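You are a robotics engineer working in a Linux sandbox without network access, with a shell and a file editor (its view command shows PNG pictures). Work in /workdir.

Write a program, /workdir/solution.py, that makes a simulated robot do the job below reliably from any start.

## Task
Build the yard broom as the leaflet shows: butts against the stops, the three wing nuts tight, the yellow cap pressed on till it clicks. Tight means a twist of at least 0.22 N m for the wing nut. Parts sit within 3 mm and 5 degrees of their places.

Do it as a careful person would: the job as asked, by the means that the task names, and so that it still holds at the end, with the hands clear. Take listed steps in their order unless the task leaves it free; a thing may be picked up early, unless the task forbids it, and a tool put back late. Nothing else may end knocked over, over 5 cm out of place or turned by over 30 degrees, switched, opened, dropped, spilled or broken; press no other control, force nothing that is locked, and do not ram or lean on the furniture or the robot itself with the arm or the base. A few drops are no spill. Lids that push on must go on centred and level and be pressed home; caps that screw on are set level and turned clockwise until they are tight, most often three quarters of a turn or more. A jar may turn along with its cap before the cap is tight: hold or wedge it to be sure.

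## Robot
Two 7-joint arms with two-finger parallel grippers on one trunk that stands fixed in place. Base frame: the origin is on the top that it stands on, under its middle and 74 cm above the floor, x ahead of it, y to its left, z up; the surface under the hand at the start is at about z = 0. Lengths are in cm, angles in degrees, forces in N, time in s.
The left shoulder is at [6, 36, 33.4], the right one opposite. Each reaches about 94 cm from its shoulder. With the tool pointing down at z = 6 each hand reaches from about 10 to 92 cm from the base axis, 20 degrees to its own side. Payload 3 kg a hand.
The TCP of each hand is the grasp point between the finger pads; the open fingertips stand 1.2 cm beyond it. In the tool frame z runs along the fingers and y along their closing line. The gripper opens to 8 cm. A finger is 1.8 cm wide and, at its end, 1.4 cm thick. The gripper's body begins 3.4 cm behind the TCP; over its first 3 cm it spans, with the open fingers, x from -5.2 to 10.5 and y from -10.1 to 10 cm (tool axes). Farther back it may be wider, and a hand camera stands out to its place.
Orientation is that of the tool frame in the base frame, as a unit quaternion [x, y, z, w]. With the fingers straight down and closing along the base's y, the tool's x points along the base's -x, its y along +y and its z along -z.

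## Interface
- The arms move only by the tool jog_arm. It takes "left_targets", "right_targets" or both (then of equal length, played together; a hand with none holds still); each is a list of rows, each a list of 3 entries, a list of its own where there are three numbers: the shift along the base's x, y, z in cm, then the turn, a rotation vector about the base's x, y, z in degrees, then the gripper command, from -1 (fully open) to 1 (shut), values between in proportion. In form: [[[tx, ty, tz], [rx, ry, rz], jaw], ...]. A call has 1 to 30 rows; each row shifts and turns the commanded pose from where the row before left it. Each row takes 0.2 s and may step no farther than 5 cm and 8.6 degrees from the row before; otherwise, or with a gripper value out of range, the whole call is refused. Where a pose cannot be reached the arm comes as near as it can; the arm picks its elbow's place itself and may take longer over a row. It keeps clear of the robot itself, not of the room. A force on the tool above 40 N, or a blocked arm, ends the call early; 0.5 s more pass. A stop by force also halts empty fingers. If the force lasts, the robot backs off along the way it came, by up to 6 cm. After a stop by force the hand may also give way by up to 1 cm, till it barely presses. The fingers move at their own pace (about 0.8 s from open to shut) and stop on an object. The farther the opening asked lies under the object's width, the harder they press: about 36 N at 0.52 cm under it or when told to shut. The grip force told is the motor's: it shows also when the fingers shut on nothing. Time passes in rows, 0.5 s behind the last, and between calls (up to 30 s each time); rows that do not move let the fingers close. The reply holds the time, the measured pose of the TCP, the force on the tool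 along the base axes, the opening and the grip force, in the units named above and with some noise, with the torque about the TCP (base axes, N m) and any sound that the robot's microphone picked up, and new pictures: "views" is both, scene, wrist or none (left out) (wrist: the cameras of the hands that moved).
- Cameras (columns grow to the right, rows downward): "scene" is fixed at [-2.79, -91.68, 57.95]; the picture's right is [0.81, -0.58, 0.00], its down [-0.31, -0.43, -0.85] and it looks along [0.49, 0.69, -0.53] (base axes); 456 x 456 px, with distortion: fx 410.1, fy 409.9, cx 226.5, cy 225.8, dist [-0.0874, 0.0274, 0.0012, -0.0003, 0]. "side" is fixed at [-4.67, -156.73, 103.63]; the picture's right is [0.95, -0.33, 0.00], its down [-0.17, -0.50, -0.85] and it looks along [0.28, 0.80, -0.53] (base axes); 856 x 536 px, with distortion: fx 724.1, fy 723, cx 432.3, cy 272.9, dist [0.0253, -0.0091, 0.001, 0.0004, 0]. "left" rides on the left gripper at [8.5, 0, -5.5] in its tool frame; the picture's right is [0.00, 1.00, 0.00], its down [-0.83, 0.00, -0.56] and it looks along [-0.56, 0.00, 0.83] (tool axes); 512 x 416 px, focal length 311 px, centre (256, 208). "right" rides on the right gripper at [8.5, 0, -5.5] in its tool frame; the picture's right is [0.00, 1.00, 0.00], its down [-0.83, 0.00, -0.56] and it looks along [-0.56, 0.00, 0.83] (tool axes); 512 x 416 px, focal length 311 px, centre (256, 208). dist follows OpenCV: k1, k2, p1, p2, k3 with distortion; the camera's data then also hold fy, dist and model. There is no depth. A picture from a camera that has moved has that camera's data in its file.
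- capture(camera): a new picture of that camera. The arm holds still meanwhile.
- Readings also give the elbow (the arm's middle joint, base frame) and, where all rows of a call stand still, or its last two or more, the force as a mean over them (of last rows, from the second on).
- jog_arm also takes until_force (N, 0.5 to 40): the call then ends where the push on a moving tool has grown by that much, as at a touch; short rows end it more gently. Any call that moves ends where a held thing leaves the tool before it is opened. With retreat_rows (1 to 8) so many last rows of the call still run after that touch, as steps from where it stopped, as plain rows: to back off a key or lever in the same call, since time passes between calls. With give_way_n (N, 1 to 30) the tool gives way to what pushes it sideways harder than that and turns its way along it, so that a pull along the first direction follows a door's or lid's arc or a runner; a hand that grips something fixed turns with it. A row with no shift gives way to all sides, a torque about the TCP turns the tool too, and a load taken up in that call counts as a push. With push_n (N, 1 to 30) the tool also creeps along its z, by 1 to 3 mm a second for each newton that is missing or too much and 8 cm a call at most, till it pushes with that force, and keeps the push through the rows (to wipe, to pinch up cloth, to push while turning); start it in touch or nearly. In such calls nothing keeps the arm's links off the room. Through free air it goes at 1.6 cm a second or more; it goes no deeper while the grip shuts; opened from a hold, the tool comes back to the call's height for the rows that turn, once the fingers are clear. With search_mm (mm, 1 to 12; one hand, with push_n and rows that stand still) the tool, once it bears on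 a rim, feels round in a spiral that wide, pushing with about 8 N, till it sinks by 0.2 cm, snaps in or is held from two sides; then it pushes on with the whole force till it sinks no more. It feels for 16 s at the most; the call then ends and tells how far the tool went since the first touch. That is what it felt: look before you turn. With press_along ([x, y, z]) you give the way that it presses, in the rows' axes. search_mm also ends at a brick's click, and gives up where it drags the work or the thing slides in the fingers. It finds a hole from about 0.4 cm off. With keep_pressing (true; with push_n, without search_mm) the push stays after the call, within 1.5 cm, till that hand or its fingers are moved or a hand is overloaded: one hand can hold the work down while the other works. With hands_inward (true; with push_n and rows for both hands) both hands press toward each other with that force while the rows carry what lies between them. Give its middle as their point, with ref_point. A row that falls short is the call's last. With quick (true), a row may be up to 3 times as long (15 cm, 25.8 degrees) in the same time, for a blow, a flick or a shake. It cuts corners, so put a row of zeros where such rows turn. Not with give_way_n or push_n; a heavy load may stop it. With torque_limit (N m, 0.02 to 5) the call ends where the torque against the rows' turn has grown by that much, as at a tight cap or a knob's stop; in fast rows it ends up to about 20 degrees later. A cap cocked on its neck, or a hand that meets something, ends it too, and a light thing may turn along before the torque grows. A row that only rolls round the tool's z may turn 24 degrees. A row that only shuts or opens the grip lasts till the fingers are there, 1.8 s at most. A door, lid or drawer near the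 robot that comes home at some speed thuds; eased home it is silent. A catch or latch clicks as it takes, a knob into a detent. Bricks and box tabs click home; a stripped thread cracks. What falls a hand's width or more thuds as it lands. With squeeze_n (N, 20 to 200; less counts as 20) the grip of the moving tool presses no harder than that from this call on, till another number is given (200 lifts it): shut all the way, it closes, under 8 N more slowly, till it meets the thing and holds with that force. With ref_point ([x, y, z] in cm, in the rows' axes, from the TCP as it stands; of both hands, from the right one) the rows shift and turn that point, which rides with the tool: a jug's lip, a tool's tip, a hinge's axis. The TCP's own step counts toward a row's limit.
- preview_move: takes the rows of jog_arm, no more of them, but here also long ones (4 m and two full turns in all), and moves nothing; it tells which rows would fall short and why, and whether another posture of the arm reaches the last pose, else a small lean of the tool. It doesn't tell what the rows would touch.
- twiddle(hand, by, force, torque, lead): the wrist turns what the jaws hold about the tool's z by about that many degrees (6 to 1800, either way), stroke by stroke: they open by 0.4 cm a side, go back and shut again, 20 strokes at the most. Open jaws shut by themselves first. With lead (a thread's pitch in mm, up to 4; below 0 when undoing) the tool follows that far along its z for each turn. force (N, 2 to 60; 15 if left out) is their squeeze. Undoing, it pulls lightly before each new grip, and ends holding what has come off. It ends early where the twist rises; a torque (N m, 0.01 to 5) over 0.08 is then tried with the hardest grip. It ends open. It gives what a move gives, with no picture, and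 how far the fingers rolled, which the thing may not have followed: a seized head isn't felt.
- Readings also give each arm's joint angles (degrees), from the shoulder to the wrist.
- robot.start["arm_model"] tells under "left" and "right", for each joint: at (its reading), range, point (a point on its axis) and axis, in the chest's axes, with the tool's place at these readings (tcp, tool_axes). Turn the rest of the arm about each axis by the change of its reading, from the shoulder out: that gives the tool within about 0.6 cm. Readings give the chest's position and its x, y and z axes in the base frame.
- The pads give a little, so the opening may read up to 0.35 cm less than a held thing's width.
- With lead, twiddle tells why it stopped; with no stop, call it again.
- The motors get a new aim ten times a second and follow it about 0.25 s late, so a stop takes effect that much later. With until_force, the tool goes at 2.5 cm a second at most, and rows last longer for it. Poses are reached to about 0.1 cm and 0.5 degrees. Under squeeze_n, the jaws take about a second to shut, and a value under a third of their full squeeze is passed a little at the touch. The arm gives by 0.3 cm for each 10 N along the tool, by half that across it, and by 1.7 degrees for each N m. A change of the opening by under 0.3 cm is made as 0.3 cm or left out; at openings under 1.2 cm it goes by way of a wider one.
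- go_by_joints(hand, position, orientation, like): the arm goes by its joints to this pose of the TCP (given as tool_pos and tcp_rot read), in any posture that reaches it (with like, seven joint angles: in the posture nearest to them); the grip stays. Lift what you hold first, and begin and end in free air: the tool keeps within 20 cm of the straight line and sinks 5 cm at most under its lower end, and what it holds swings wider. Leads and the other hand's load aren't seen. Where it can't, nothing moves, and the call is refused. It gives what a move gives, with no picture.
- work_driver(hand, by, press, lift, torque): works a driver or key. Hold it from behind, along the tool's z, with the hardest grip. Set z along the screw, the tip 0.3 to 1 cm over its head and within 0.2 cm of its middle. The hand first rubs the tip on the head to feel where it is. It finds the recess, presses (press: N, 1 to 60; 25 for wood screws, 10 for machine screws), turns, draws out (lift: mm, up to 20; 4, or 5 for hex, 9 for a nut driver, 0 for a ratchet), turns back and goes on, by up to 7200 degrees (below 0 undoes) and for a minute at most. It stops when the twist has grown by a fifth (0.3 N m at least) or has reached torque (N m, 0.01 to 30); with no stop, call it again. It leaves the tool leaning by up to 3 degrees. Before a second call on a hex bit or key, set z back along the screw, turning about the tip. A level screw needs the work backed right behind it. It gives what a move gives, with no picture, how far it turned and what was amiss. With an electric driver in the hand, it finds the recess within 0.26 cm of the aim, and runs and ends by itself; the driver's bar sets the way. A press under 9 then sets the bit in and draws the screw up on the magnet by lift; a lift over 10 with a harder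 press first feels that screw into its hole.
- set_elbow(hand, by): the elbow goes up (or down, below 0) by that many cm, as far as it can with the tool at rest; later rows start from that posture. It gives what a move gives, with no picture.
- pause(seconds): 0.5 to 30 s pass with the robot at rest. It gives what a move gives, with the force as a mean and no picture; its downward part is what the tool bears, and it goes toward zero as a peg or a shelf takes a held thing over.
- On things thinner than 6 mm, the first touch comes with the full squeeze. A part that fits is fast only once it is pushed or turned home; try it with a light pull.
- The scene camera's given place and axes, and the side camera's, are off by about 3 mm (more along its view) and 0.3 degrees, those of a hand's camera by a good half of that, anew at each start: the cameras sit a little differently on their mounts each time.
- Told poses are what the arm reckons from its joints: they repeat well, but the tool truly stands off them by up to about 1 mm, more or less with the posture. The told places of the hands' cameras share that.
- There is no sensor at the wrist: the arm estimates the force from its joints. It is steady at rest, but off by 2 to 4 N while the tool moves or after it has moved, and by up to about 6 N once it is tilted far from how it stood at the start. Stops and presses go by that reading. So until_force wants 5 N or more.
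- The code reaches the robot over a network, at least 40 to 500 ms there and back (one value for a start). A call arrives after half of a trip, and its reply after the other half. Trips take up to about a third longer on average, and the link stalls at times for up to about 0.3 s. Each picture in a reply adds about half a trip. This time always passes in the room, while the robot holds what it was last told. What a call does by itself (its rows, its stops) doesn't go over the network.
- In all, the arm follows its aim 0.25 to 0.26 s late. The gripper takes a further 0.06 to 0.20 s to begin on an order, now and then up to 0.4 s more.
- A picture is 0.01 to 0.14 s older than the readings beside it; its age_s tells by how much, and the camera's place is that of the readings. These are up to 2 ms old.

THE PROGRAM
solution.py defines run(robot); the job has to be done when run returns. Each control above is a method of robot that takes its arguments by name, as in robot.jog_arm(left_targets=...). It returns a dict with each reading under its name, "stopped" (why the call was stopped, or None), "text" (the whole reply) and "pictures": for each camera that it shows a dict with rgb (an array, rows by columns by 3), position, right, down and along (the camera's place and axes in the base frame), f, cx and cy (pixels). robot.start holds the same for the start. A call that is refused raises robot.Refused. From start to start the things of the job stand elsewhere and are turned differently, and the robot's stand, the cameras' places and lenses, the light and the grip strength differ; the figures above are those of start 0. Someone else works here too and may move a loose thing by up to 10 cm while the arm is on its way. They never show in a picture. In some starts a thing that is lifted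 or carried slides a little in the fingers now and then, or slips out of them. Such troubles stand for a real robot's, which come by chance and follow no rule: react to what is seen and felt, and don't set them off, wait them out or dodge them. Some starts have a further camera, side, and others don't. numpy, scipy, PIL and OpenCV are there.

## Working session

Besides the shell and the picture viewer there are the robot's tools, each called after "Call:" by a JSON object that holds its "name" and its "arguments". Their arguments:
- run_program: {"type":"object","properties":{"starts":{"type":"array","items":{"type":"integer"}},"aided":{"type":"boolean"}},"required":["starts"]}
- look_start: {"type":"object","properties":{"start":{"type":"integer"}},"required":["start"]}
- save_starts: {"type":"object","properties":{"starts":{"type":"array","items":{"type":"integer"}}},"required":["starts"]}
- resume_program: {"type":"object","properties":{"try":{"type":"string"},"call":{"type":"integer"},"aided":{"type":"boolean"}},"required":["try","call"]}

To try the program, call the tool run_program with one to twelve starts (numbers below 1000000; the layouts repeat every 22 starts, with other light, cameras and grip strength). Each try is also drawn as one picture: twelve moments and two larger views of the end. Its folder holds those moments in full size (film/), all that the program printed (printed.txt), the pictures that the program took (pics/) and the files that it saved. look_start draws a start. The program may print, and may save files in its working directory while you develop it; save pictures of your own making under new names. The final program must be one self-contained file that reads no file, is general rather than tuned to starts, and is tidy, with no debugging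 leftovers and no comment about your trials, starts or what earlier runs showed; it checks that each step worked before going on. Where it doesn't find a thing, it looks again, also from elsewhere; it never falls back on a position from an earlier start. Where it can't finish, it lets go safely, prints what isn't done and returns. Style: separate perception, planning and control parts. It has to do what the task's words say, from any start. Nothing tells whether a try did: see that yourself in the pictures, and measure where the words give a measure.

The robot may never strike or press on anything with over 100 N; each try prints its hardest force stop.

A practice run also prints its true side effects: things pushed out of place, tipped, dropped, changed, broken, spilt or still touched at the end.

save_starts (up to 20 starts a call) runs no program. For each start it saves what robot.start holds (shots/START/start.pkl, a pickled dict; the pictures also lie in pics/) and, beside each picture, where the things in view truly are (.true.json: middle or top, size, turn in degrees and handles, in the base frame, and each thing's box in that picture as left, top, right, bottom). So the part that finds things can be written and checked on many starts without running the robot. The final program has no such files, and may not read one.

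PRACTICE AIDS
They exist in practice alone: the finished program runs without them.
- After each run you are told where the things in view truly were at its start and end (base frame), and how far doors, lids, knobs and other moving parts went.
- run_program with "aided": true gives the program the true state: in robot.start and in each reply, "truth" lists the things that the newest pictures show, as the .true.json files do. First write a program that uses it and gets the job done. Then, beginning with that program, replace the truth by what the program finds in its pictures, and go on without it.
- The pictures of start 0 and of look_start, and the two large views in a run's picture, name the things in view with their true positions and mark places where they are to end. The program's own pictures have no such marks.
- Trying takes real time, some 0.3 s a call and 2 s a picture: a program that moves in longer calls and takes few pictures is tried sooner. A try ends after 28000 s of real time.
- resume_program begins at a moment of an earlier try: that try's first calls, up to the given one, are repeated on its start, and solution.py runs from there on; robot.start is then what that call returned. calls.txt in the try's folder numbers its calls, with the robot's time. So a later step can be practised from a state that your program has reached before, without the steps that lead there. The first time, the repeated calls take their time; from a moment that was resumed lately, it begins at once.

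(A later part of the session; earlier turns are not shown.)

Call:
{"name": "run_program", "arguments": {"starts": [90,93,94,97,98,99,100,101,103,104,114,118]}}

```text
start 90: the program ran to its end; ended at 856 s after 721 calls; force stops 0; side effects: none; picture: runs/048_start90/film.png
truly, at the start (base frame, cm): grooved broom shell middle [31.6, 27.9, 2.4], turned -100.0 degrees; broom bundle middle [15.1, -12.5, 1.2], turned -68.0 degrees; broom bundle middle [26.8, -21.0, 1.2], turned -90.0 degrees; broom bundle middle [31.6, -21.0, 1.2], turned -90.0 degrees; broom bundle middle [36.4, -21.0, 1.2], turned -90.0 degrees; broom bundle middle [41.2, -21.0, 1.2], turned -90.0 degrees; broom bundle middle [46.0, -21.0, 1.2], turned -90.0 degrees; broom bundle middle [50.7, -21.6, 1.2], turned -91.0 degrees; broom bundle middle [60.5, -16.3, 1.2], turned -85.0 degrees; broom handle middle [28.5, 13.3, 1.2], turned 179.0 degrees; handle grip middle [69.3, -12.2, 5.5], turned 17.0 degrees; clamp bar middle [55.8, 28.2, 2.2], turned 2.0 degrees; broom head cover middle [62.8, 56.3, 1.1], turned 98.0 degrees; washer middle [49.8, 39.6, 1.8], turned 92.0 degrees; washer middle [50.0, 34.6, 1.8], turned 92.0 degrees; washer middle [50.1, 29.6, 1.8], turned 92.0 degrees
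truly, at the end (base frame, cm): grooved broom shell middle [31.9, 11.8, 2.4], turned 80.0 degrees; broom bundle middle [39.0, -8.9, 1.5], turned -40.0 degrees; broom bundle middle [18.9, -3.6, 1.5], turned -34.0 degrees; broom bundle middle [21.8, -4.3, 1.5], turned -27.0 degrees; broom bundle middle [24.6, -5.0, 1.5], turned -35.0 degrees; broom bundle middle [27.4, -5.7, 1.5], turned -52.0 degrees; broom bundle middle [33.2, -7.5, 1.5], turned -29.0 degrees; broom bundle middle [36.0, -8.9, 1.5], turned -41.0 degrees; broom bundle middle [30.3, -6.3, 1.5], turned -45.0 degrees; broom handle middle [35.4, 29.1, 1.4], turned -102.0 degrees; handle grip middle [45.7, 62.2, 1.5], turned 90.0 degrees; clamp bar middle [31.2, 7.9, 2.6], turned 80.0 degrees; broom head cover middle [31.8, 11.9, 3.9], turned 80.0 degrees; washer middle [49.8, 39.6, 1.8], turned 92.0 degrees; washer middle [50.0, 34.6, 1.8], turned 92.0 degrees; washer middle [14.5, 11.3, 1.0], turned 34.0 degrees
Trouble: the left arm was held up: out of reach.
Trouble: the left hand has no clear way.
Trouble: the left hand has no clear way.
Trouble: the left hand has no clear way.
Trouble: the left hand has no clear way.
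Trouble: the left hand has no clear way.
Trouble: the left hand has no clear way.
Trouble: the left hand has no clear way.
Trouble: the left hand has no clear way.
Trouble: the left hand has no clear way.
FAILED k (most recent call last):
  File "solution.py", line 3164, in guarded
    try: job.work(); print('done')
         ~~~~~~~~^^
  File "solution.py", line 3059, in work
    raise Trouble(str(trouble))
<run_path>.Trouble: the left hand has no clear way

['3 washer to fit', '3 wing nut to fit', '1 grip to fit', '1 cap to fit', 'wing nuts to tighten', 'handle to set straight']

start 93: the program ran to its end; ended at 1242 s after 1003 calls; force stops 0; side effects: none; picture: runs/048_start93/film.png
truly, at the start (base frame, cm): grooved broom shell middle [30.6, 25.3, 2.4], turned 1.0 degrees; broom bundle middle [14.4, -11.8, 1.2], turned -76.0 degrees; broom bundle middle [25.9, -21.0, 1.2], turned -88.0 degrees; broom bundle middle [31.6, -21.0, 1.2], turned -90.0 degrees; broom bundle middle [36.4, -21.0, 1.2], turned -90.0 degrees; broom bundle middle [41.2, -21.0, 1.2], turned -90.0 degrees; broom bundle middle [46.0, -21.0, 1.2], turned -90.0 degrees; broom bundle middle [50.8, -21.0, 1.2], turned -90.0 degrees; broom bundle middle [59.3, -21.8, 1.2], turned -96.0 degrees; broom handle middle [38.5, 6.5, 1.2], turned -180.0 degrees; handle grip middle [43.4, 24.6, 5.5], turned -104.0 degrees; clamp bar middle [57.2, 23.1, 2.2], turned 0.0 degrees; broom head cover middle [46.5, 49.2, 1.1], turned 105.0 degrees; washer middle [51.5, 34.5, 1.8], turned 90.0 degrees; washer middle [51.5, 29.5, 1.8], turned 90.0 degrees; washer middle [51.6, 24.5, 1.8], turned 90.0 degrees
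truly, at the end (base frame, cm): grooved broom shell middle [32.8, 9.3, 2.4], turned 74.0 degrees; broom bundle middle [37.9, -10.0, 1.5], turned -161.0 degrees; broom bundle middle [18.3, -4.4, 1.5], turned -38.0 degrees; broom bundle middle [21.0, -5.5, 1.5], turned -23.0 degrees; broom bundle middle [23.6, -6.5, 1.5], turned 163.0 degrees; broom bundle middle [26.4, -7.4, 1.5], turned 166.0 degrees; broom bundle middle [35.1, -9.5, 1.5], turned -172.0 degrees; broom bundle middle [29.3, -8.3, 1.5], turned 173.0 degrees; broom bundle middle [32.1, -8.9, 1.5], turned 180.0 degrees; broom handle middle [37.6, 26.2, 1.4], turned -106.0 degrees; handle grip middle [69.9, 52.1, 1.5], turned -75.0 degrees; clamp bar middle [31.7, 5.5, 2.6], turned 74.0 degrees; broom head cover middle [32.9, 9.2, 3.9], turned 74.0 degrees; washer middle [51.5, 34.5, 1.8], turned 90.0 degrees; washer middle [51.5, 29.5, 1.8], turned 90.0 degrees; washer middle [51.4, 24.6, 1.8], turned 90.0 degrees
Trouble: the right hand has no clear way.
Trouble: the left hand has no clear way.
Trouble: the left arm was held up: out of reach.
Trouble: the left arm was held up: out of reach.
Trouble: the left arm was held up: out of reach.
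Trouble: the left arm was held up: out of reach.
Trouble: the left arm was held up: out of reach.
Trouble: the left arm was held up: out of reach.
Trouble: the left arm was held up: out of reach.
Trouble: the left arm was held up: out of reach.
Trouble: the left arm was held up: out of reach.
Trouble: the left arm was held up: out of reach.
FAILED recent call last):
  File "solution.py", line 3164, in guarded
    try: job.work(); print('done')
         ~~~~~~~~^^
  File "solution.py", line 3059, in work
    raise Trouble(str(trouble))
<run_path>.Trouble: the left arm was held up: out of reach

['3 washer to fit', '3 wing nut to fit', '1 grip to fit', '1 cap to fit', 'wing nuts to tighten', 'handle to set straight']

start 94: the program ran to its end; ended at 2295 s after 1547 calls; force stops 1, the hardest at 40 N; side effects: none; picture: runs/048_start94/film.png
truly, at the start (base frame, cm): grooved broom shell middle [25.6, 5.3, 2.4], turned -89.0 degrees; broom bundle middle [17.5, -38.1, 1.2], turned -85.0 degrees; broom bundle middle [25.5, -41.5, 1.2], turned -87.0 degrees; broom bundle middle [31.6, -41.0, 1.2], turned -90.0 degrees; broom bundle middle [36.4, -41.0, 1.2], turned -90.0 degrees; broom bundle middle [41.2, -41.0, 1.2], turned -90.0 degrees; broom bundle middle [46.0, -41.0, 1.2], turned -90.0 degrees; broom bundle middle [50.8, -41.0, 1.2], turned -90.0 degrees; broom bundle middle [60.8, -34.2, 1.2], turned -88.0 degrees; broom handle middle [33.6, -12.3, 1.2], turned -179.0 degrees; handle grip middle [27.8, -18.2, 5.5], turned -27.0 degrees; clamp bar middle [56.7, 7.6, 2.2], turned -12.0 degrees; broom head cover middle [54.7, 32.1, 1.1], turned -89.0 degrees; washer middle [53.7, 20.0, 1.8], turned 78.0 degrees; washer middle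 [52.6, 15.1, 1.8], turned 78.0 degrees; washer middle [51.6, 10.2, 1.8], turned 78.0 degrees
truly, at the end (base frame, cm): grooved broom shell middle [36.1, -1.4, 2.4], turned -53.0 degrees; broom bundle middle [19.8, 8.1, 1.5], turned 71.0 degrees; broom bundle middle [21.9, 10.0, 1.5], turned 73.0 degrees; broom bundle middle [31.1, 17.3, 1.5], turned 34.0 degrees; broom bundle middle [26.4, 13.9, 1.5], turned 56.0 degrees; broom bundle middle [24.0, 11.9, 1.5], turned 72.0 degrees; broom bundle middle [28.7, 15.8, 1.5], turned 43.0 degrees; broom bundle middle [33.6, 18.8, 1.5], turned 28.0 degrees; broom bundle middle [17.6, 6.1, 1.5], turned 69.0 degrees; broom handle middle [47.1, -15.3, 1.7], turned 36.0 degrees; handle grip middle [52.6, -22.4, 1.6], turned 38.0 degrees; clamp bar middle [33.7, 1.6, 2.5], turned -52.0 degrees; broom head cover middle [36.2, -1.5, 3.8], turned -52.0 degrees; washer middle [38.7, -4.8, 3.4], turned -18.0 degrees; washer middle [25.3, -4.8, 3.4], turned 68.0 degrees; washer middle [42.1, 8.1, 3.4], turned 69.0 degrees
Trouble: the washer slipped out of the fingers.
done

start 97: the program ran to its end; ended at 2034 s after 1114 calls; force stops 0; side effects: none; picture: runs/048_start97/film.png
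truly, at the start (base frame, cm): grooved broom shell middle [31.0, 38.9, 2.4], turned 38.0 degrees; broom bundle middle [16.5, -9.1, 1.2], turned -73.0 degrees; broom bundle middle [26.8, -11.0, 1.2], turned -90.0 degrees; broom bundle middle [31.6, -11.0, 1.2], turned -90.0 degrees; broom bundle middle [36.4, -11.0, 1.2], turned -90.0 degrees; broom bundle middle [41.2, -11.0, 1.2], turned -90.0 degrees; broom bundle middle [46.0, -11.0, 1.2], turned -90.0 degrees; broom bundle middle [50.8, -11.0, 1.2], turned -90.0 degrees; broom bundle middle [60.3, -11.8, 1.2], turned -91.0 degrees; broom handle middle [34.4, 15.9, 1.2], turned -177.0 degrees; handle grip middle [58.3, 13.7, 5.5], turned -69.0 degrees; clamp bar middle [56.0, 33.9, 2.2], turned 4.0 degrees; broom head cover middle [46.2, 69.1, 1.1], turned 101.0 degrees; washer middle [49.7, 45.0, 1.8], turned 94.0 degrees; washer middle [50.0, 40.0, 1.8], turned 94.0 degrees; washer middle [50.3, 35.0, 1.8], turned 94.0 degrees
truly, at the end (base frame, cm): grooved broom shell middle [39.0, 15.8, 2.4], turned 97.0 degrees; broom bundle middle [45.3, -1.7, 1.5], turned -135.0 degrees; broom bundle middle [33.8, -2.7, 1.5], turned -168.0 degrees; broom bundle middle [36.7, -2.6, 1.5], turned -159.0 degrees; broom bundle middle [42.4, -2.0, 1.5], turned -139.0 degrees; broom bundle middle [48.8, -2.3, 1.5], turned -136.0 degrees; broom bundle middle [39.5, -2.3, 1.5], turned -148.0 degrees; broom bundle middle [51.1, -0.5, 1.5], turned -136.0 degrees; broom bundle middle [30.9, -2.9, 1.5], turned -178.0 degrees; broom handle middle [37.0, 33.3, 1.7], turned -177.0 degrees; handle grip middle [36.0, 42.3, 1.6], turned 6.0 degrees; clamp bar middle [39.5, 11.9, 2.5], turned -83.0 degrees; broom head cover middle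 [39.0, 15.8, 3.8], turned 96.0 degrees; washer middle [50.0, 13.1, 3.4], turned -24.0 degrees; washer middle [28.9, 10.7, 3.4], turned -129.0 degrees; washer middle [38.6, 20.0, 3.4], turned 96.0 degrees
Trouble: the bundle slipped out of the fingers.
Trouble: the shell slipped out of the fingers.
Trouble: the bundle slipped out of the fingers.
Trouble: the fingers missed the bundle.
Trouble: the washer slipped out of the fingers.
Trouble: the washer slipped out of the fingers.
done

start 98: the program ran to its end; ended at 2310 s after 1490 calls; force stops 0; side effects: none; picture: runs/048_start98/film.png
truly, at the start (base frame, cm): grooved broom shell middle [25.0, 13.2, 2.4], turned 35.0 degrees; broom bundle middle [21.0, -30.9, 1.2], turned -93.0 degrees; broom bundle middle [26.8, -31.0, 1.2], turned -90.0 degrees; broom bundle middle [31.6, -31.0, 1.2], turned -90.0 degrees; broom bundle middle [36.4, -31.0, 1.2], turned -90.0 degrees; broom bundle middle [41.2, -31.0, 1.2], turned -90.0 degrees; broom bundle middle [46.0, -31.0, 1.2], turned -90.0 degrees; broom bundle middle [50.8, -31.0, 1.2], turned -90.0 degrees; broom bundle middle [55.6, -31.0, 1.2], turned -90.0 degrees; broom handle middle [39.8, -4.3, 1.2], turned 179.0 degrees; handle grip middle [61.0, -29.3, 5.5], turned 21.0 degrees; clamp bar middle [47.6, 13.9, 2.2], turned 1.0 degrees; broom head cover middle [60.0, 44.3, 1.1], turned 24.0 degrees; washer middle [41.7, 25.2, 1.8], turned 91.0 degrees; washer middle [41.8, 20.2, 1.8], turned 91.0 degrees; washer middle [41.9, 15.2, 1.8], turned 91.0 degrees
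truly, at the end (base frame, cm): grooved broom shell middle [33.2, -5.0, 2.4], turned 99.0 degrees; broom bundle middle [46.5, -21.7, 1.5], turned -95.0 degrees; broom bundle middle [37.6, -22.6, 1.5], turned -78.0 degrees; broom bundle middle [40.7, -23.0, 1.5], turned -91.0 degrees; broom bundle middle [26.0, -24.1, 1.5], turned -63.0 degrees; broom bundle middle [43.4, -21.8, 1.5], turned -92.0 degrees; broom bundle middle [28.9, -23.9, 1.5], turned -66.0 degrees; broom bundle middle [31.8, -23.5, 1.5], turned -66.0 degrees; broom bundle middle [34.7, -23.0, 1.5], turned -85.0 degrees; broom handle middle [30.8, 12.4, 1.6], turned -82.0 degrees; handle grip middle [42.0, 32.0, 1.5], turned 90.0 degrees; clamp bar middle [33.9, -8.9, 2.6], turned -81.0 degrees; broom head cover middle [33.2, -5.1, 3.8], turned 99.0 degrees; washer middle [32.6, -0.9, 3.5], turned 56.0 degrees; washer middle [44.3, -7.3, 3.4], turned -171.0 degrees; washer middle [23.4, -10.4, 3.4], turned -172.0 degrees
Trouble: the right hand has no clear way.
Trouble: the right hand has no clear way.
Trouble: the right hand has no clear way.
Trouble: the right hand has no clear way.
Trouble: the broom cannot be held by its handle.
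Trouble: the right hand has no clear way.
Trouble: the right hand has no clear way.
Trouble: the right hand has no clear way.
Trouble: the broom cannot be held by its handle.
Trouble: the right hand has no clear way.
Trouble: the right hand has no clear way.
FAILED  (most recent call last):
  File "solution.py", line 3164, in guarded
    try: job.work(); print('done')
         ~~~~~~~~^^
  File "solution.py", line 3059, in work
    raise Trouble(str(trouble))
<run_path>.Trouble: the right hand has no clear way

['1 grip to fit', '1 cap to fit', 'wing nuts to tighten', 'handle to set straight']

start 99: the program ran to its end; ended at 2693 s after 1474 calls; force stops 0; side effects: none; picture: runs/048_start99/film.png
truly, at the start (base frame, cm): grooved broom shell middle [31.4, 9.6, 2.4], turned -10.0 degrees; broom bundle middle [18.3, -32.7, 1.2], turned -83.0 degrees; broom bundle middle [25.4, -41.6, 1.2], turned -90.0 degrees; broom bundle middle [31.2, -40.9, 1.2], turned -92.0 degrees; broom bundle middle [36.4, -41.0, 1.2], turned -90.0 degrees; broom bundle middle [41.2, -41.0, 1.2], turned -90.0 degrees; broom bundle middle [46.0, -41.0, 1.2], turned -90.0 degrees; broom bundle middle [50.8, -41.0, 1.2], turned -90.0 degrees; broom bundle middle [58.1, -36.3, 1.2], turned -85.0 degrees; broom handle middle [40.7, -13.4, 1.2], turned 176.0 degrees; handle grip middle [15.8, -10.4, 5.5], turned -12.0 degrees; clamp bar middle [51.5, 7.6, 2.2], turned 4.0 degrees; broom head cover middle [66.3, 37.5, 1.1], turned 172.0 degrees; washer middle [45.2, 18.7, 1.8], turned 94.0 degrees; washer middle [45.5, 13.7, 1.8], turned 94.0 degrees; washer middle [45.8, 8.8, 1.8], turned 94.0 degrees
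truly, at the end (base frame, cm): grooved broom shell middle [31.1, -9.5, 2.4], turned -74.0 degrees; broom bundle middle [16.5, 4.2, 1.5], turned 52.0 degrees; broom bundle middle [21.9, 6.4, 1.5], turned 49.0 degrees; broom bundle middle [19.2, 5.3, 1.5], turned 52.0 degrees; broom bundle middle [27.5, 8.1, 1.5], turned 32.0 degrees; broom bundle middle [24.6, 7.3, 1.5], turned 42.0 degrees; broom bundle middle [36.0, 9.8, 1.5], turned -51.0 degrees; broom bundle middle [33.2, 9.3, 1.5], turned 15.0 degrees; broom bundle middle [30.3, 8.8, 1.5], turned 24.0 degrees; broom handle middle [36.0, -26.4, 1.7], turned 14.0 degrees; handle grip middle [38.5, -35.0, 1.6], turned 16.0 degrees; clamp bar middle [30.0, -5.7, 2.5], turned -74.0 degrees; broom head cover middle [31.0, -9.4, 3.8], turned -74.0 degrees; washer middle [19.8, -8.6, 3.4], turned 106.0 degrees; washer middle [40.2, -2.7, 3.4], turned 105.0 degrees; washer middle [32.2, -13.5, 3.4], turned 101.0 degrees
done

start 100: the program ran to its end; ended at 955 s after 435 calls; force stops 0; side effects: none; picture: runs/048_start100/film.png
truly, at the start (base frame, cm): grooved broom shell middle [31.5, 6.5, 2.4], turned -19.0 degrees; broom bundle middle [19.3, -45.0, 1.2], turned -96.0 degrees; broom bundle middle [26.4, -42.3, 1.2], turned -90.0 degrees; broom bundle middle [31.6, -41.0, 1.2], turned -90.0 degrees; broom bundle middle [36.4, -41.0, 1.2], turned -90.0 degrees; broom bundle middle [41.3, -38.0, 1.2], turned -90.0 degrees; broom bundle middle [46.0, -41.0, 1.2], turned -90.0 degrees; broom bundle middle [50.8, -41.0, 1.2], turned -90.0 degrees; broom bundle middle [59.6, -35.8, 1.2], turned -90.0 degrees; broom handle middle [28.0, -11.7, 1.2], turned -175.0 degrees; handle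 grip middle [6.0, -15.2, 5.5], turned 62.0 degrees; clamp bar middle [55.9, 4.5, 2.2], turned 0.0 degrees; broom head cover middle [33.8, 35.4, 1.1], turned 94.0 degrees; washer middle [50.3, 16.0, 1.8], turned 90.0 degrees; washer middle [50.3, 11.0, 1.8], turned 90.0 degrees; washer middle [50.3, 6.0, 1.8], turned 90.0 degrees
truly, at the end (base frame, cm): grooved broom shell middle [34.9, 8.0, 2.4], turned 51.0 degrees; broom bundle middle [29.1, -10.3, 1.5], turned -34.0 degrees; broom bundle middle [26.4, -42.3, 1.2], turned -90.0 degrees; broom bundle middle [24.7, -7.0, 1.5], turned -127.0 degrees; broom bundle middle [15.9, 1.0, 1.5], turned -145.0 degrees; broom bundle middle [41.3, -38.0, 1.2], turned -90.0 degrees; broom bundle middle [46.0, -41.0, 1.2], turned -90.0 degrees; broom bundle middle [26.7, -8.7, 1.5], turned -124.0 degrees; broom bundle middle [22.1, -5.1, 1.5], turned -133.0 degrees; broom handle middle [67.7, 27.3, 1.2], turned 19.0 degrees; handle grip middle [6.0, -15.2, 5.5], turned 62.0 degrees; clamp bar middle [55.9, 4.5, 2.2], turned 0.0 degrees; broom head cover middle [33.8, 35.4, 1.1], turned 94.0 degrees; washer middle [50.3, 16.0, 1.8], turned 90.0 degrees; washer middle [50.3, 11.0, 1.8], turned 90.0 degrees; washer middle [50.3, 6.0, 1.8], turned 90.0 degrees
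Trouble: the handle is not where it was.
Trouble: the handle is not where it was.
Trouble: the grip cannot be moved.
Trouble: the grip cannot be moved.
Trouble: the grip cannot be moved.
Trouble: the grip cannot be moved.
Trouble: the grip cannot be moved.
Trouble: the grip cannot be moved.
Trouble: the grip cannot be moved.
Trouble: the grip cannot be moved.
Trouble: the grip cannot be moved.
Trouble: the grip cannot be moved.
FAILED aceback (most recent call last):
  File "solution.py", line 3164, in guarded
    try: job.work(); print('done')
         ~~~~~~~~^^
  File "solution.py", line 3059, in work
    raise Trouble(str(trouble))
<run_path>.Trouble: the grip cannot be moved

['3 bundle to fit', '1 clamp bar to fit', '1 handle to fit', '1 cover to fit', '3 washer to fit', '3 wing nut to fit', '1 grip to fit', '1 cap to fit', 'butts to bring to the stops', 'wing nuts to tighten', 'handle to set straight']

start 101: the program ran to its end; ended at 1564 s after 964 calls; force stops 1, the hardest at 40 N; side effects: none; picture: runs/048_start101/film.png
truly, at the start (base frame, cm): grooved broom shell middle [24.4, 34.8, 2.4], turned 174.0 degrees; broom bundle middle [16.8, -7.8, 1.2], turned -90.0 degrees; broom bundle middle [25.8, -5.1, 1.2], turned -91.0 degrees; broom bundle middle [31.2, -12.7, 1.2], turned -90.0 degrees; broom bundle middle [36.4, -11.0, 1.2], turned -90.0 degrees; broom bundle middle [41.2, -11.0, 1.2], turned -90.0 degrees; broom bundle middle [46.0, -11.0, 1.2], turned -90.0 degrees; broom bundle middle [50.8, -11.0, 1.2], turned -90.0 degrees; broom bundle middle [60.5, -7.3, 1.2], turned -90.0 degrees; broom handle middle [35.1, 16.6, 1.2], turned -177.0 degrees; handle grip middle [37.0, 36.1, 5.5], turned 148.0 degrees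; clamp bar middle [57.7, 37.2, 2.2], turned 9.0 degrees; broom head cover middle [51.0, 64.7, 1.1], turned 68.0 degrees; washer middle [50.4, 47.7, 1.8], turned 99.0 degrees; washer middle [51.2, 42.8, 1.8], turned 99.0 degrees; washer middle [51.9, 37.9, 1.8], turned 99.0 degrees
truly, at the end (base frame, cm): grooved broom shell middle [42.5, 14.9, 2.4], turned 90.0 degrees; broom bundle middle [41.0, -2.9, 1.5], turned -121.0 degrees; broom bundle middle [32.2, -2.3, 1.5], turned 174.0 degrees; broom bundle middle [35.1, -2.6, 1.5], turned -179.0 degrees; broom bundle middle [49.6, -2.6, 1.5], turned -171.0 degrees; broom bundle middle [38.0, -2.8, 1.5], turned -159.0 degrees; broom bundle middle [46.7, -2.9, 1.5], turned -171.0 degrees; broom bundle middle [52.8, -2.2, 1.5], turned -162.0 degrees; broom bundle middle [44.0, -3.0, 1.5], turned -165.0 degrees; broom handle middle [42.5, 32.6, 1.5], turned -90.0 degrees; handle grip middle [70.2, 58.1, 1.5], turned 106.0 degrees; clamp bar middle [42.6, 10.9, 2.6], turned 90.0 degrees; broom head cover middle [42.5, 15.0, 3.9], turned 90.0 degrees; washer middle [53.2, 11.1, 3.4], turned -48.0 degrees; washer middle [31.9, 11.0, 3.4], turned -180.0 degrees; washer middle [46.6, 38.7, 0.1], turned -81.0 degrees
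Trouble: the handle slipped out of the fingers.
Trouble: the bundle slipped out of the fingers.
Trouble: the washer slipped out of the fingers.
Trouble: the washer slipped out of the fingers.
Trouble: the fingers met something over the washer.
Trouble: the washer has slid in the fingers.
Trouble: the fingers missed the washer.
Trouble: the washer does not lie as it did.
Trouble: the fingers met something over the washer.
Trouble: the fingers met something over the washer.
Trouble: the fingers met something over the washer.
Trouble: the fingers met something over the washer.
Trouble: the fingers met something over the washer.
Trouble: the fingers met something over the washer.
Trouble: the fingers met something over the washer.
Trouble: the fingers met something over the washer.
Trouble: the fingers met something over the washer.
Trouble: the fingers met something over the washer.
FAILED ent call last):
  File "solution.py", line 3164, in guarded
    try: job.work(); print('done')
         ~~~~~~~~^^
  File "solution.py", line 3059, in work
    raise Trouble(str(trouble))
<run_path>.Trouble: the fingers met something over the washer

['1 washer to fit', '3 wing nut to fit', '1 grip to fit', '1 cap to fit', 'wing nuts to tighten', 'handle to set straight']

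start 103: the program ran to its end; ended at 2088 s after 1274 calls; force stops 0; side effects: none; picture: runs/048_start103/film.png
truly, at the start (base frame, cm): grooved broom shell middle [24.9, 13.5, 2.4], turned -75.0 degrees; broom bundle middle [17.8, -33.5, 1.2], turned -81.0 degrees; broom bundle middle [26.2, -30.7, 1.2], turned -92.0 degrees; broom bundle middle [31.6, -31.0, 1.2], turned -90.0 degrees; broom bundle middle [36.4, -31.0, 1.2], turned -90.0 degrees; broom bundle middle [41.5, -29.2, 1.2], turned -90.0 degrees; broom bundle middle [46.0, -31.0, 1.2], turned -90.0 degrees; broom bundle middle [50.8, -31.0, 1.2], turned -90.0 degrees; broom bundle middle [58.9, -27.3, 1.2], turned -87.0 degrees; broom handle middle [29.6, -2.3, 1.2], turned 176.0 degrees; handle grip middle [44.9, -7.7, 5.5], turned -89.0 degrees; clamp bar middle [58.4, 14.8, 2.2], turned -3.0 degrees; broom head cover middle [49.5, 48.7, 1.1], turned 63.0 degrees; washer middle [53.3, 26.5, 1.8], turned 87.0 degrees; washer middle [53.1, 21.5, 1.8], turned 87.0 degrees; washer middle [52.9, 16.6, 1.8], turned 87.0 degrees
truly, at the end (base frame, cm): grooved broom shell middle [37.9, 3.4, 2.4], turned -55.0 degrees; broom bundle middle [19.6, 11.6, 1.5], turned -133.0 degrees; broom bundle middle [26.4, 17.1, 1.5], turned -167.0 degrees; broom bundle middle [31.0, 20.5, 1.5], turned 178.0 degrees; broom bundle middle [24.0, 15.5, 1.5], turned -155.0 degrees; broom bundle middle [21.8, 13.6, 1.5], turned -145.0 degrees; broom bundle middle [28.6, 18.9, 1.5], turned -177.0 degrees; broom bundle middle [36.0, 23.6, 1.5], turned 179.0 degrees; broom bundle middle [33.5, 22.1, 1.5], turned 177.0 degrees; broom handle middle [48.1, -11.0, 1.7], turned -143.0 degrees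; handle grip middle [53.4, -18.3, 1.6], turned 36.0 degrees; clamp bar middle [35.7, 6.6, 2.5], turned -55.0 degrees; broom head cover middle [37.9, 3.4, 3.8], turned -55.0 degrees; washer middle [40.3, 0.0, 3.4], turned 92.0 degrees; washer middle [44.4, 12.7, 3.4], turned 96.0 degrees; hanging cap middle [58.0, -24.6, 1.7], turned -143.0 degrees
Trouble: the bundle slipped out of the fingers.
done

start 104: the program ran to its end; ended at 2345 s after 1255 calls; force stops 0; side effects: none; picture: runs/048_start104/film.png
truly, at the start (base frame, cm): grooved broom shell middle [32.3, 43.1, 2.4], turned -54.0 degrees; broom bundle middle [12.1, 0.2, 1.2], turned -86.0 degrees; broom bundle middle [21.7, -1.8, 1.2], turned -87.0 degrees; broom bundle middle [29.6, -1.5, 1.2], turned -85.0 degrees; broom bundle middle [36.4, -1.0, 1.2], turned -90.0 degrees; broom bundle middle [41.2, -1.0, 1.2], turned -90.0 degrees; broom bundle middle [46.0, -1.0, 1.2], turned -90.0 degrees; broom bundle middle [50.8, -1.0, 1.2], turned -90.0 degrees; broom bundle middle [59.4, 4.7, 1.2], turned -85.0 degrees; broom handle middle [39.0, 25.7, 1.2], turned 178.0 degrees; handle grip middle [34.3, 20.2, 5.5], turned -121.0 degrees; clamp bar middle [55.9, 44.5, 2.2], turned 0.0 degrees; broom head cover middle [55.3, 77.0, 1.1], turned -109.0 degrees; washer middle [50.3, 56.0, 1.8], turned 90.0 degrees; washer middle [50.3, 51.0, 1.8], turned 90.0 degrees; washer middle [50.3, 46.0, 1.8], turned 90.0 degrees
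truly, at the end (base frame, cm): grooved broom shell middle [40.2, 25.1, 2.4], turned 89.0 degrees; broom bundle middle [50.1, 7.6, 1.5], turned 105.0 degrees; broom bundle middle [47.2, 7.3, 1.5], turned 5.0 degrees; broom bundle middle [29.9, 7.9, 1.5], turned -39.0 degrees; broom bundle middle [32.8, 7.5, 1.5], turned -42.0 degrees; broom bundle middle [38.6, 7.2, 1.5], turned -34.0 degrees; broom bundle middle [35.7, 7.3, 1.5], turned -42.0 degrees; broom bundle middle [41.3, 7.1, 1.5], turned -20.0 degrees; broom bundle middle [44.3, 7.2, 1.5], turned -13.0 degrees; broom handle middle [40.4, 42.8, 1.7], turned 0.0 degrees; handle grip middle [40.4, 51.8, 1.6], turned -180.0 degrees; clamp bar middle [40.2, 21.1, 2.5], turned -91.0 degrees; broom head cover middle [40.2, 25.1, 3.8], turned 89.0 degrees; washer middle [40.4, 29.3, 3.4], turned -38.0 degrees; washer middle [50.8, 21.0, 3.4], turned -31.0 degrees; washer middle [29.6, 21.4, 3.4], turned -179.0 degrees
Trouble: the fingers missed the wing nut.
Trouble: the left hand has no clear way.
Trouble: the grip is not where it was.
done

start 114: the program ran to its end; ended at 2053 s after 1145 calls; force stops 0; side effects: none; picture: runs/048_start114/film.png
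truly, at the start (base frame, cm): grooved broom shell middle [33.0, 30.1, 2.4], turned -90.0 degrees; broom bundle middle [14.6, -1.4, 1.2], turned -92.0 degrees; broom bundle middle [26.2, -12.0, 1.2], turned -88.0 degrees; broom bundle middle [31.6, -11.0, 1.2], turned -90.0 degrees; broom bundle middle [36.5, -13.2, 1.2], turned -90.0 degrees; broom bundle middle [41.2, -11.0, 1.2], turned -90.0 degrees; broom bundle middle [46.0, -11.0, 1.2], turned -90.0 degrees; broom bundle middle [50.8, -11.0, 1.2], turned -90.0 degrees; broom bundle middle [58.7, -5.0, 1.2], turned -91.0 degrees; broom handle middle [36.3, 17.9, 1.2], turned 177.0 degrees; handle grip middle [33.2, 46.7, 5.5], turned 71.0 degrees; clamp bar middle [54.7, 35.4, 2.2], turned -1.0 degrees; broom head cover middle [47.8, 63.7, 1.1], turned -82.0 degrees; washer middle [49.2, 47.0, 1.8], turned 89.0 degrees; washer middle [49.1, 42.0, 1.8], turned 89.0 degrees; washer middle [49.1, 37.0, 1.8], turned 89.0 degrees
truly, at the end (base frame, cm): grooved broom shell middle [41.0, 16.0, 2.4], turned 98.0 degrees; broom bundle middle [47.8, -1.1, 1.5], turned -9.0 degrees; broom bundle middle [50.7, -0.4, 1.5], turned -1.0 degrees; broom bundle middle [53.5, 0.3, 1.5], turned 16.0 degrees; broom bundle middle [33.4, -2.6, 1.5], turned -41.0 degrees; broom bundle middle [36.3, -2.5, 1.5], turned -46.0 degrees; broom bundle middle [42.1, -2.0, 1.5], turned -173.0 degrees; broom bundle middle [45.0, -1.6, 1.5], turned -25.0 degrees; broom bundle middle [39.2, -2.2, 1.5], turned -50.0 degrees; broom handle middle [38.5, 33.4, 1.7], turned 23.0 degrees; handle grip middle [-3.1, 60.4, 1.5], turned 150.0 degrees; clamp bar middle [41.4, 12.0, 2.5], turned -82.0 degrees; broom head cover middle [40.9, 15.9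, 3.8], turned 98.0 degrees; washer middle [40.4, 20.1, 3.4], turned -23.0 degrees; washer middle [52.0, 13.5, 3.4], turned -21.0 degrees; washer middle [31.0, 10.6, 3.4], turned -19.0 degrees
Trouble: the bundle slipped out of the fingers.
Trouble: the shell slipped out of the fingers.
Trouble: the bundle is not where it was.
Trouble: the bundle is not where it was.
Trouble: the bundle slipped out of the fingers.
Trouble: the wing nut slipped out of the fingers.
Trouble: the wing nut does not lie as it did.
Trouble: the fingers missed the wing nut.
Trouble: the grip cannot be moved.
Trouble: the grip cannot be moved.
Trouble: the grip cannot be moved.
Trouble: the grip cannot be moved.
Trouble: the grip cannot be moved.
Trouble: the grip cannot be moved.
Trouble: the grip cannot be moved.
Trouble: the grip cannot be moved.
Trouble: the grip cannot be moved.
Trouble: the grip cannot be moved.
FAILED aceback (most recent call last):
  File "solution.py", line 3164, in guarded
    try: job.work(); print('done')
         ~~~~~~~~^^
  File "solution.py", line 3059, in work
    raise Trouble(str(trouble))
<run_path>.Trouble: the grip cannot be moved

['1 grip to fit', '1 cap to fit', 'handle to set straight']

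start 118: the program ran to its end; ended at 2268 s after 1273 calls; force stops 0; side effects: none; picture: runs/048_start118/film.png
truly, at the start (base frame, cm): grooved broom shell middle [31.3, 48.6, 2.4], turned 153.0 degrees; broom bundle middle [12.0, -2.8, 1.2], turned -99.0 degrees; broom bundle middle [19.3, -8.9, 1.2], turned -90.0 degrees; broom bundle middle [27.4, -14.1, 1.2], turned -92.0 degrees; broom bundle middle [34.5, -14.8, 1.2], turned -92.0 degrees; broom bundle middle [39.7, -11.8, 1.2], turned -90.0 degrees; broom bundle middle [46.0, -11.0, 1.2], turned -90.0 degrees; broom bundle middle [50.8, -12.1, 1.2], turned -90.0 degrees; broom bundle middle [58.3, -12.8, 1.2], turned -99.0 degrees; broom handle middle [37.6, 16.3, 1.2], turned 178.0 degrees; handle grip middle [30.7, 29.9, 5.5], turned -8.0 degrees; clamp bar middle [57.2, 35.1, 2.2], turned 1.0 degrees; broom head cover middle [65.3, 62.7, 1.1], turned -67.0 degrees; washer middle [51.4, 46.5, 1.8], turned 91.0 degrees; washer middle [51.5, 41.5, 1.8], turned 91.0 degrees; washer middle [51.5, 36.5, 1.8], turned 91.0 degrees
truly, at the end (base frame, cm): grooved broom shell middle [37.1, 14.4, 2.4], turned 89.0 degrees; broom bundle middle [47.0, -3.2, 1.5], turned -150.0 degrees; broom bundle middle [44.0, -3.4, 1.5], turned -151.0 degrees; broom bundle middle [29.4, -3.4, 1.5], turned 177.0 degrees; broom bundle middle [32.3, -4.1, 1.5], turned -177.0 degrees; broom bundle middle [26.5, -2.8, 1.5], turned 168.0 degrees; broom bundle middle [35.2, -3.8, 1.5], turned -168.0 degrees; broom bundle middle [38.2, -3.7, 1.5], turned -159.0 degrees; broom bundle middle [41.1, -3.6, 1.5], turned -153.0 degrees; broom handle middle [37.6, 32.1, 1.7], turned 175.0 degrees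; handle grip middle [37.7, 41.1, 1.6], turned 179.0 degrees; clamp bar middle [37.1, 10.5, 2.5], turned 88.0 degrees; broom head cover middle [37.2, 14.4, 3.8], turned 89.0 degrees; washer middle [37.3, 18.7, 3.4], turned -36.0 degrees; washer middle [47.6, 10.3, 3.4], turned -32.0 degrees; washer middle [26.5, 10.8, 3.4], turned -179.0 degrees
Trouble: the shell slipped out of the fingers.
Trouble: the bundle slipped out of the fingers.
Trouble: the cover is not where it was.
Trouble: the washer slipped out of the fingers.
Trouble: the right hand has no clear way.
Trouble: the right hand has no clear way.
Trouble: the wing nut slipped out of the fingers.
done
```

```bash
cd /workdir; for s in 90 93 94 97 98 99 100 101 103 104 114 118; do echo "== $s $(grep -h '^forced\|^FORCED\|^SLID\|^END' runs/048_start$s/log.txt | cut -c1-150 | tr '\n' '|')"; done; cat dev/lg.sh
```

```text
== 90 forced slides True|FORCED SLIDE cover (32.99,9.06,0.00 y78.5 t0.0,0.0) (31.84,11.78,0.00 y80.0 t0.0,0.0) True|SLID (31.87,11.84,0.00 y79.8 t0.0,0.0) (31.84,11.78,0.00 y80.0 t0.0,0.0)|END ['3 washer to fit', '3 wing nut to fit', '1 grip to fit', '1 cap to fit', 'wing nuts to tighten', 'handle to set straight'] cpu 120 wall min 27|
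== 93 forced slides False|END ['3 washer to fit', '3 wing nut to fit', '1 grip to fit', '1 cap to fit', 'wing nuts to tighten', 'handle to set straight'] cpu 152 wall min 39|
== 94 forced slides True|FORCED SLIDE cover (34.58,-1.29,0.00 y-54.4 t0.0,0.0) (37.10,-2.33,0.00 y-52.0 t0.0,0.0) True|SLID (37.05,-2.32,0.00 y-52.0 t0.0,0.0) (37.10,-2.33,0.00 y-52.0 t0.0,0.0)|FORCED SLIDE tight (36.23,-2.96,0.00 y-54.6 t0.0,0.0) (37.10,-2.33,0.00 y-52.0 t0.0,0.0) True|SLID (37.14,-2.37,0.00 y-52.4 t0.0,0.0) (37.10,-2.33,0.00 y-52.0 t0.0,0.0)|END [] cpu 166 wall min 100|
== 97 forced slides True|FORCED SLIDE cover (40.00,15.18,0.00 y94.2 t0.0,0.0) (38.40,17.39,0.00 y96.0 t0.0,0.0) True|SLID (38.41,17.34,0.00 y95.8 t0.0,0.0) (38.40,17.39,0.00 y96.0 t0.0,0.0)|FORCED SLIDE tight (38.60,16.93,0.00 y92.5 t0.0,0.0) (38.40,17.39,0.00 y96.0 t0.0,0.0) True|SLID (38.45,17.36,0.00 y95.6 t0.0,0.0) (38.40,17.39,0.00 y96.0 t0.0,0.0)|END [] cpu 124 wall min 90|
== 98 forced slides True|FORCED SLIDE cover (35.35,-6.97,0.00 y98.2 t0.0,0.0) (33.31,-4.72,0.00 y100.0 t0.0,0.0) True|SLID (33.28,-4.76,0.00 y99.9 t0.0,0.0) (33.31,-4.72,0.00 y100.0 t0.0,0.0)|END ['1 grip to fit', '1 cap to fit', 'wing nuts to tighten', 'handle to set straight'] cpu 212 wall min 73|
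== 99 forced slides False|SLID (30.92,-9.99,0.00 y-74.6 t0.0,0.0) (31.00,-10.00,0.00 y-74.0 t0.0,0.0)|END [] cpu 167 wall min 105|
== 100 forced slides False|END ['3 bundle to fit', '1 clamp bar to fit', '1 handle to fit', '1 cover to fit', '3 washer to fit', '3 wing nut to fit', '1 grip to fit', '1 cap to |
== 101 forced slides False|END ['1 washer to fit', '3 wing nut to fit', '1 grip to fit', '1 cap to fit', 'wing nuts to tighten', 'handle to set straight'] cpu 187 wall min 42|
== 103 forced slides False|SLID (38.87,2.01,0.00 y-54.4 t0.0,0.0) (39.00,2.00,0.00 y-54.0 t0.0,0.0)|END [] cpu 127 wall min 89|
== 104 forced slides False|SLID (40.03,25.94,0.00 y89.4 t0.0,0.0) (40.00,26.00,0.00 y90.0 t0.0,0.0)|END [] cpu 277 wall min 103|
== 114 forced slides False|SLID (41.06,15.96,0.00 y97.8 t0.0,0.0) (41.00,16.00,0.00 y98.0 t0.0,0.0)|END ['1 grip to fit', '1 cap to fit', 'handle to set straight'] cpu 208 wall min 77|
== 118 forced slides False|SLID (37.03,15.97,0.00 y89.7 t0.0,0.0) (37.00,16.00,0.00 y90.0 t0.0,0.0)|END [] cpu 184 wall min 102|
#!/bin/bash
# lg.sh RUN START FROM TO [width]
sed -n "$3,$4p" /workdir/runs/$1*_start$2/log.txt | grep -v '^    \|\^\^\|~~\|^  File\|^Traceback\|^<run_path' | sed "s/{'views': 'wrist'}/V/; s/{'hand'.*//; s/{'until_force': \([0-9.]*\)}/U\1/; s/  */ /g; s/; another posture of the arm reaches the last pose/;AP/; s/the arm would meet/meet/" | sed "s/ {'hardest.*//; s/ {'stops so far.*//" | cut -c1-${5:-150}
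```

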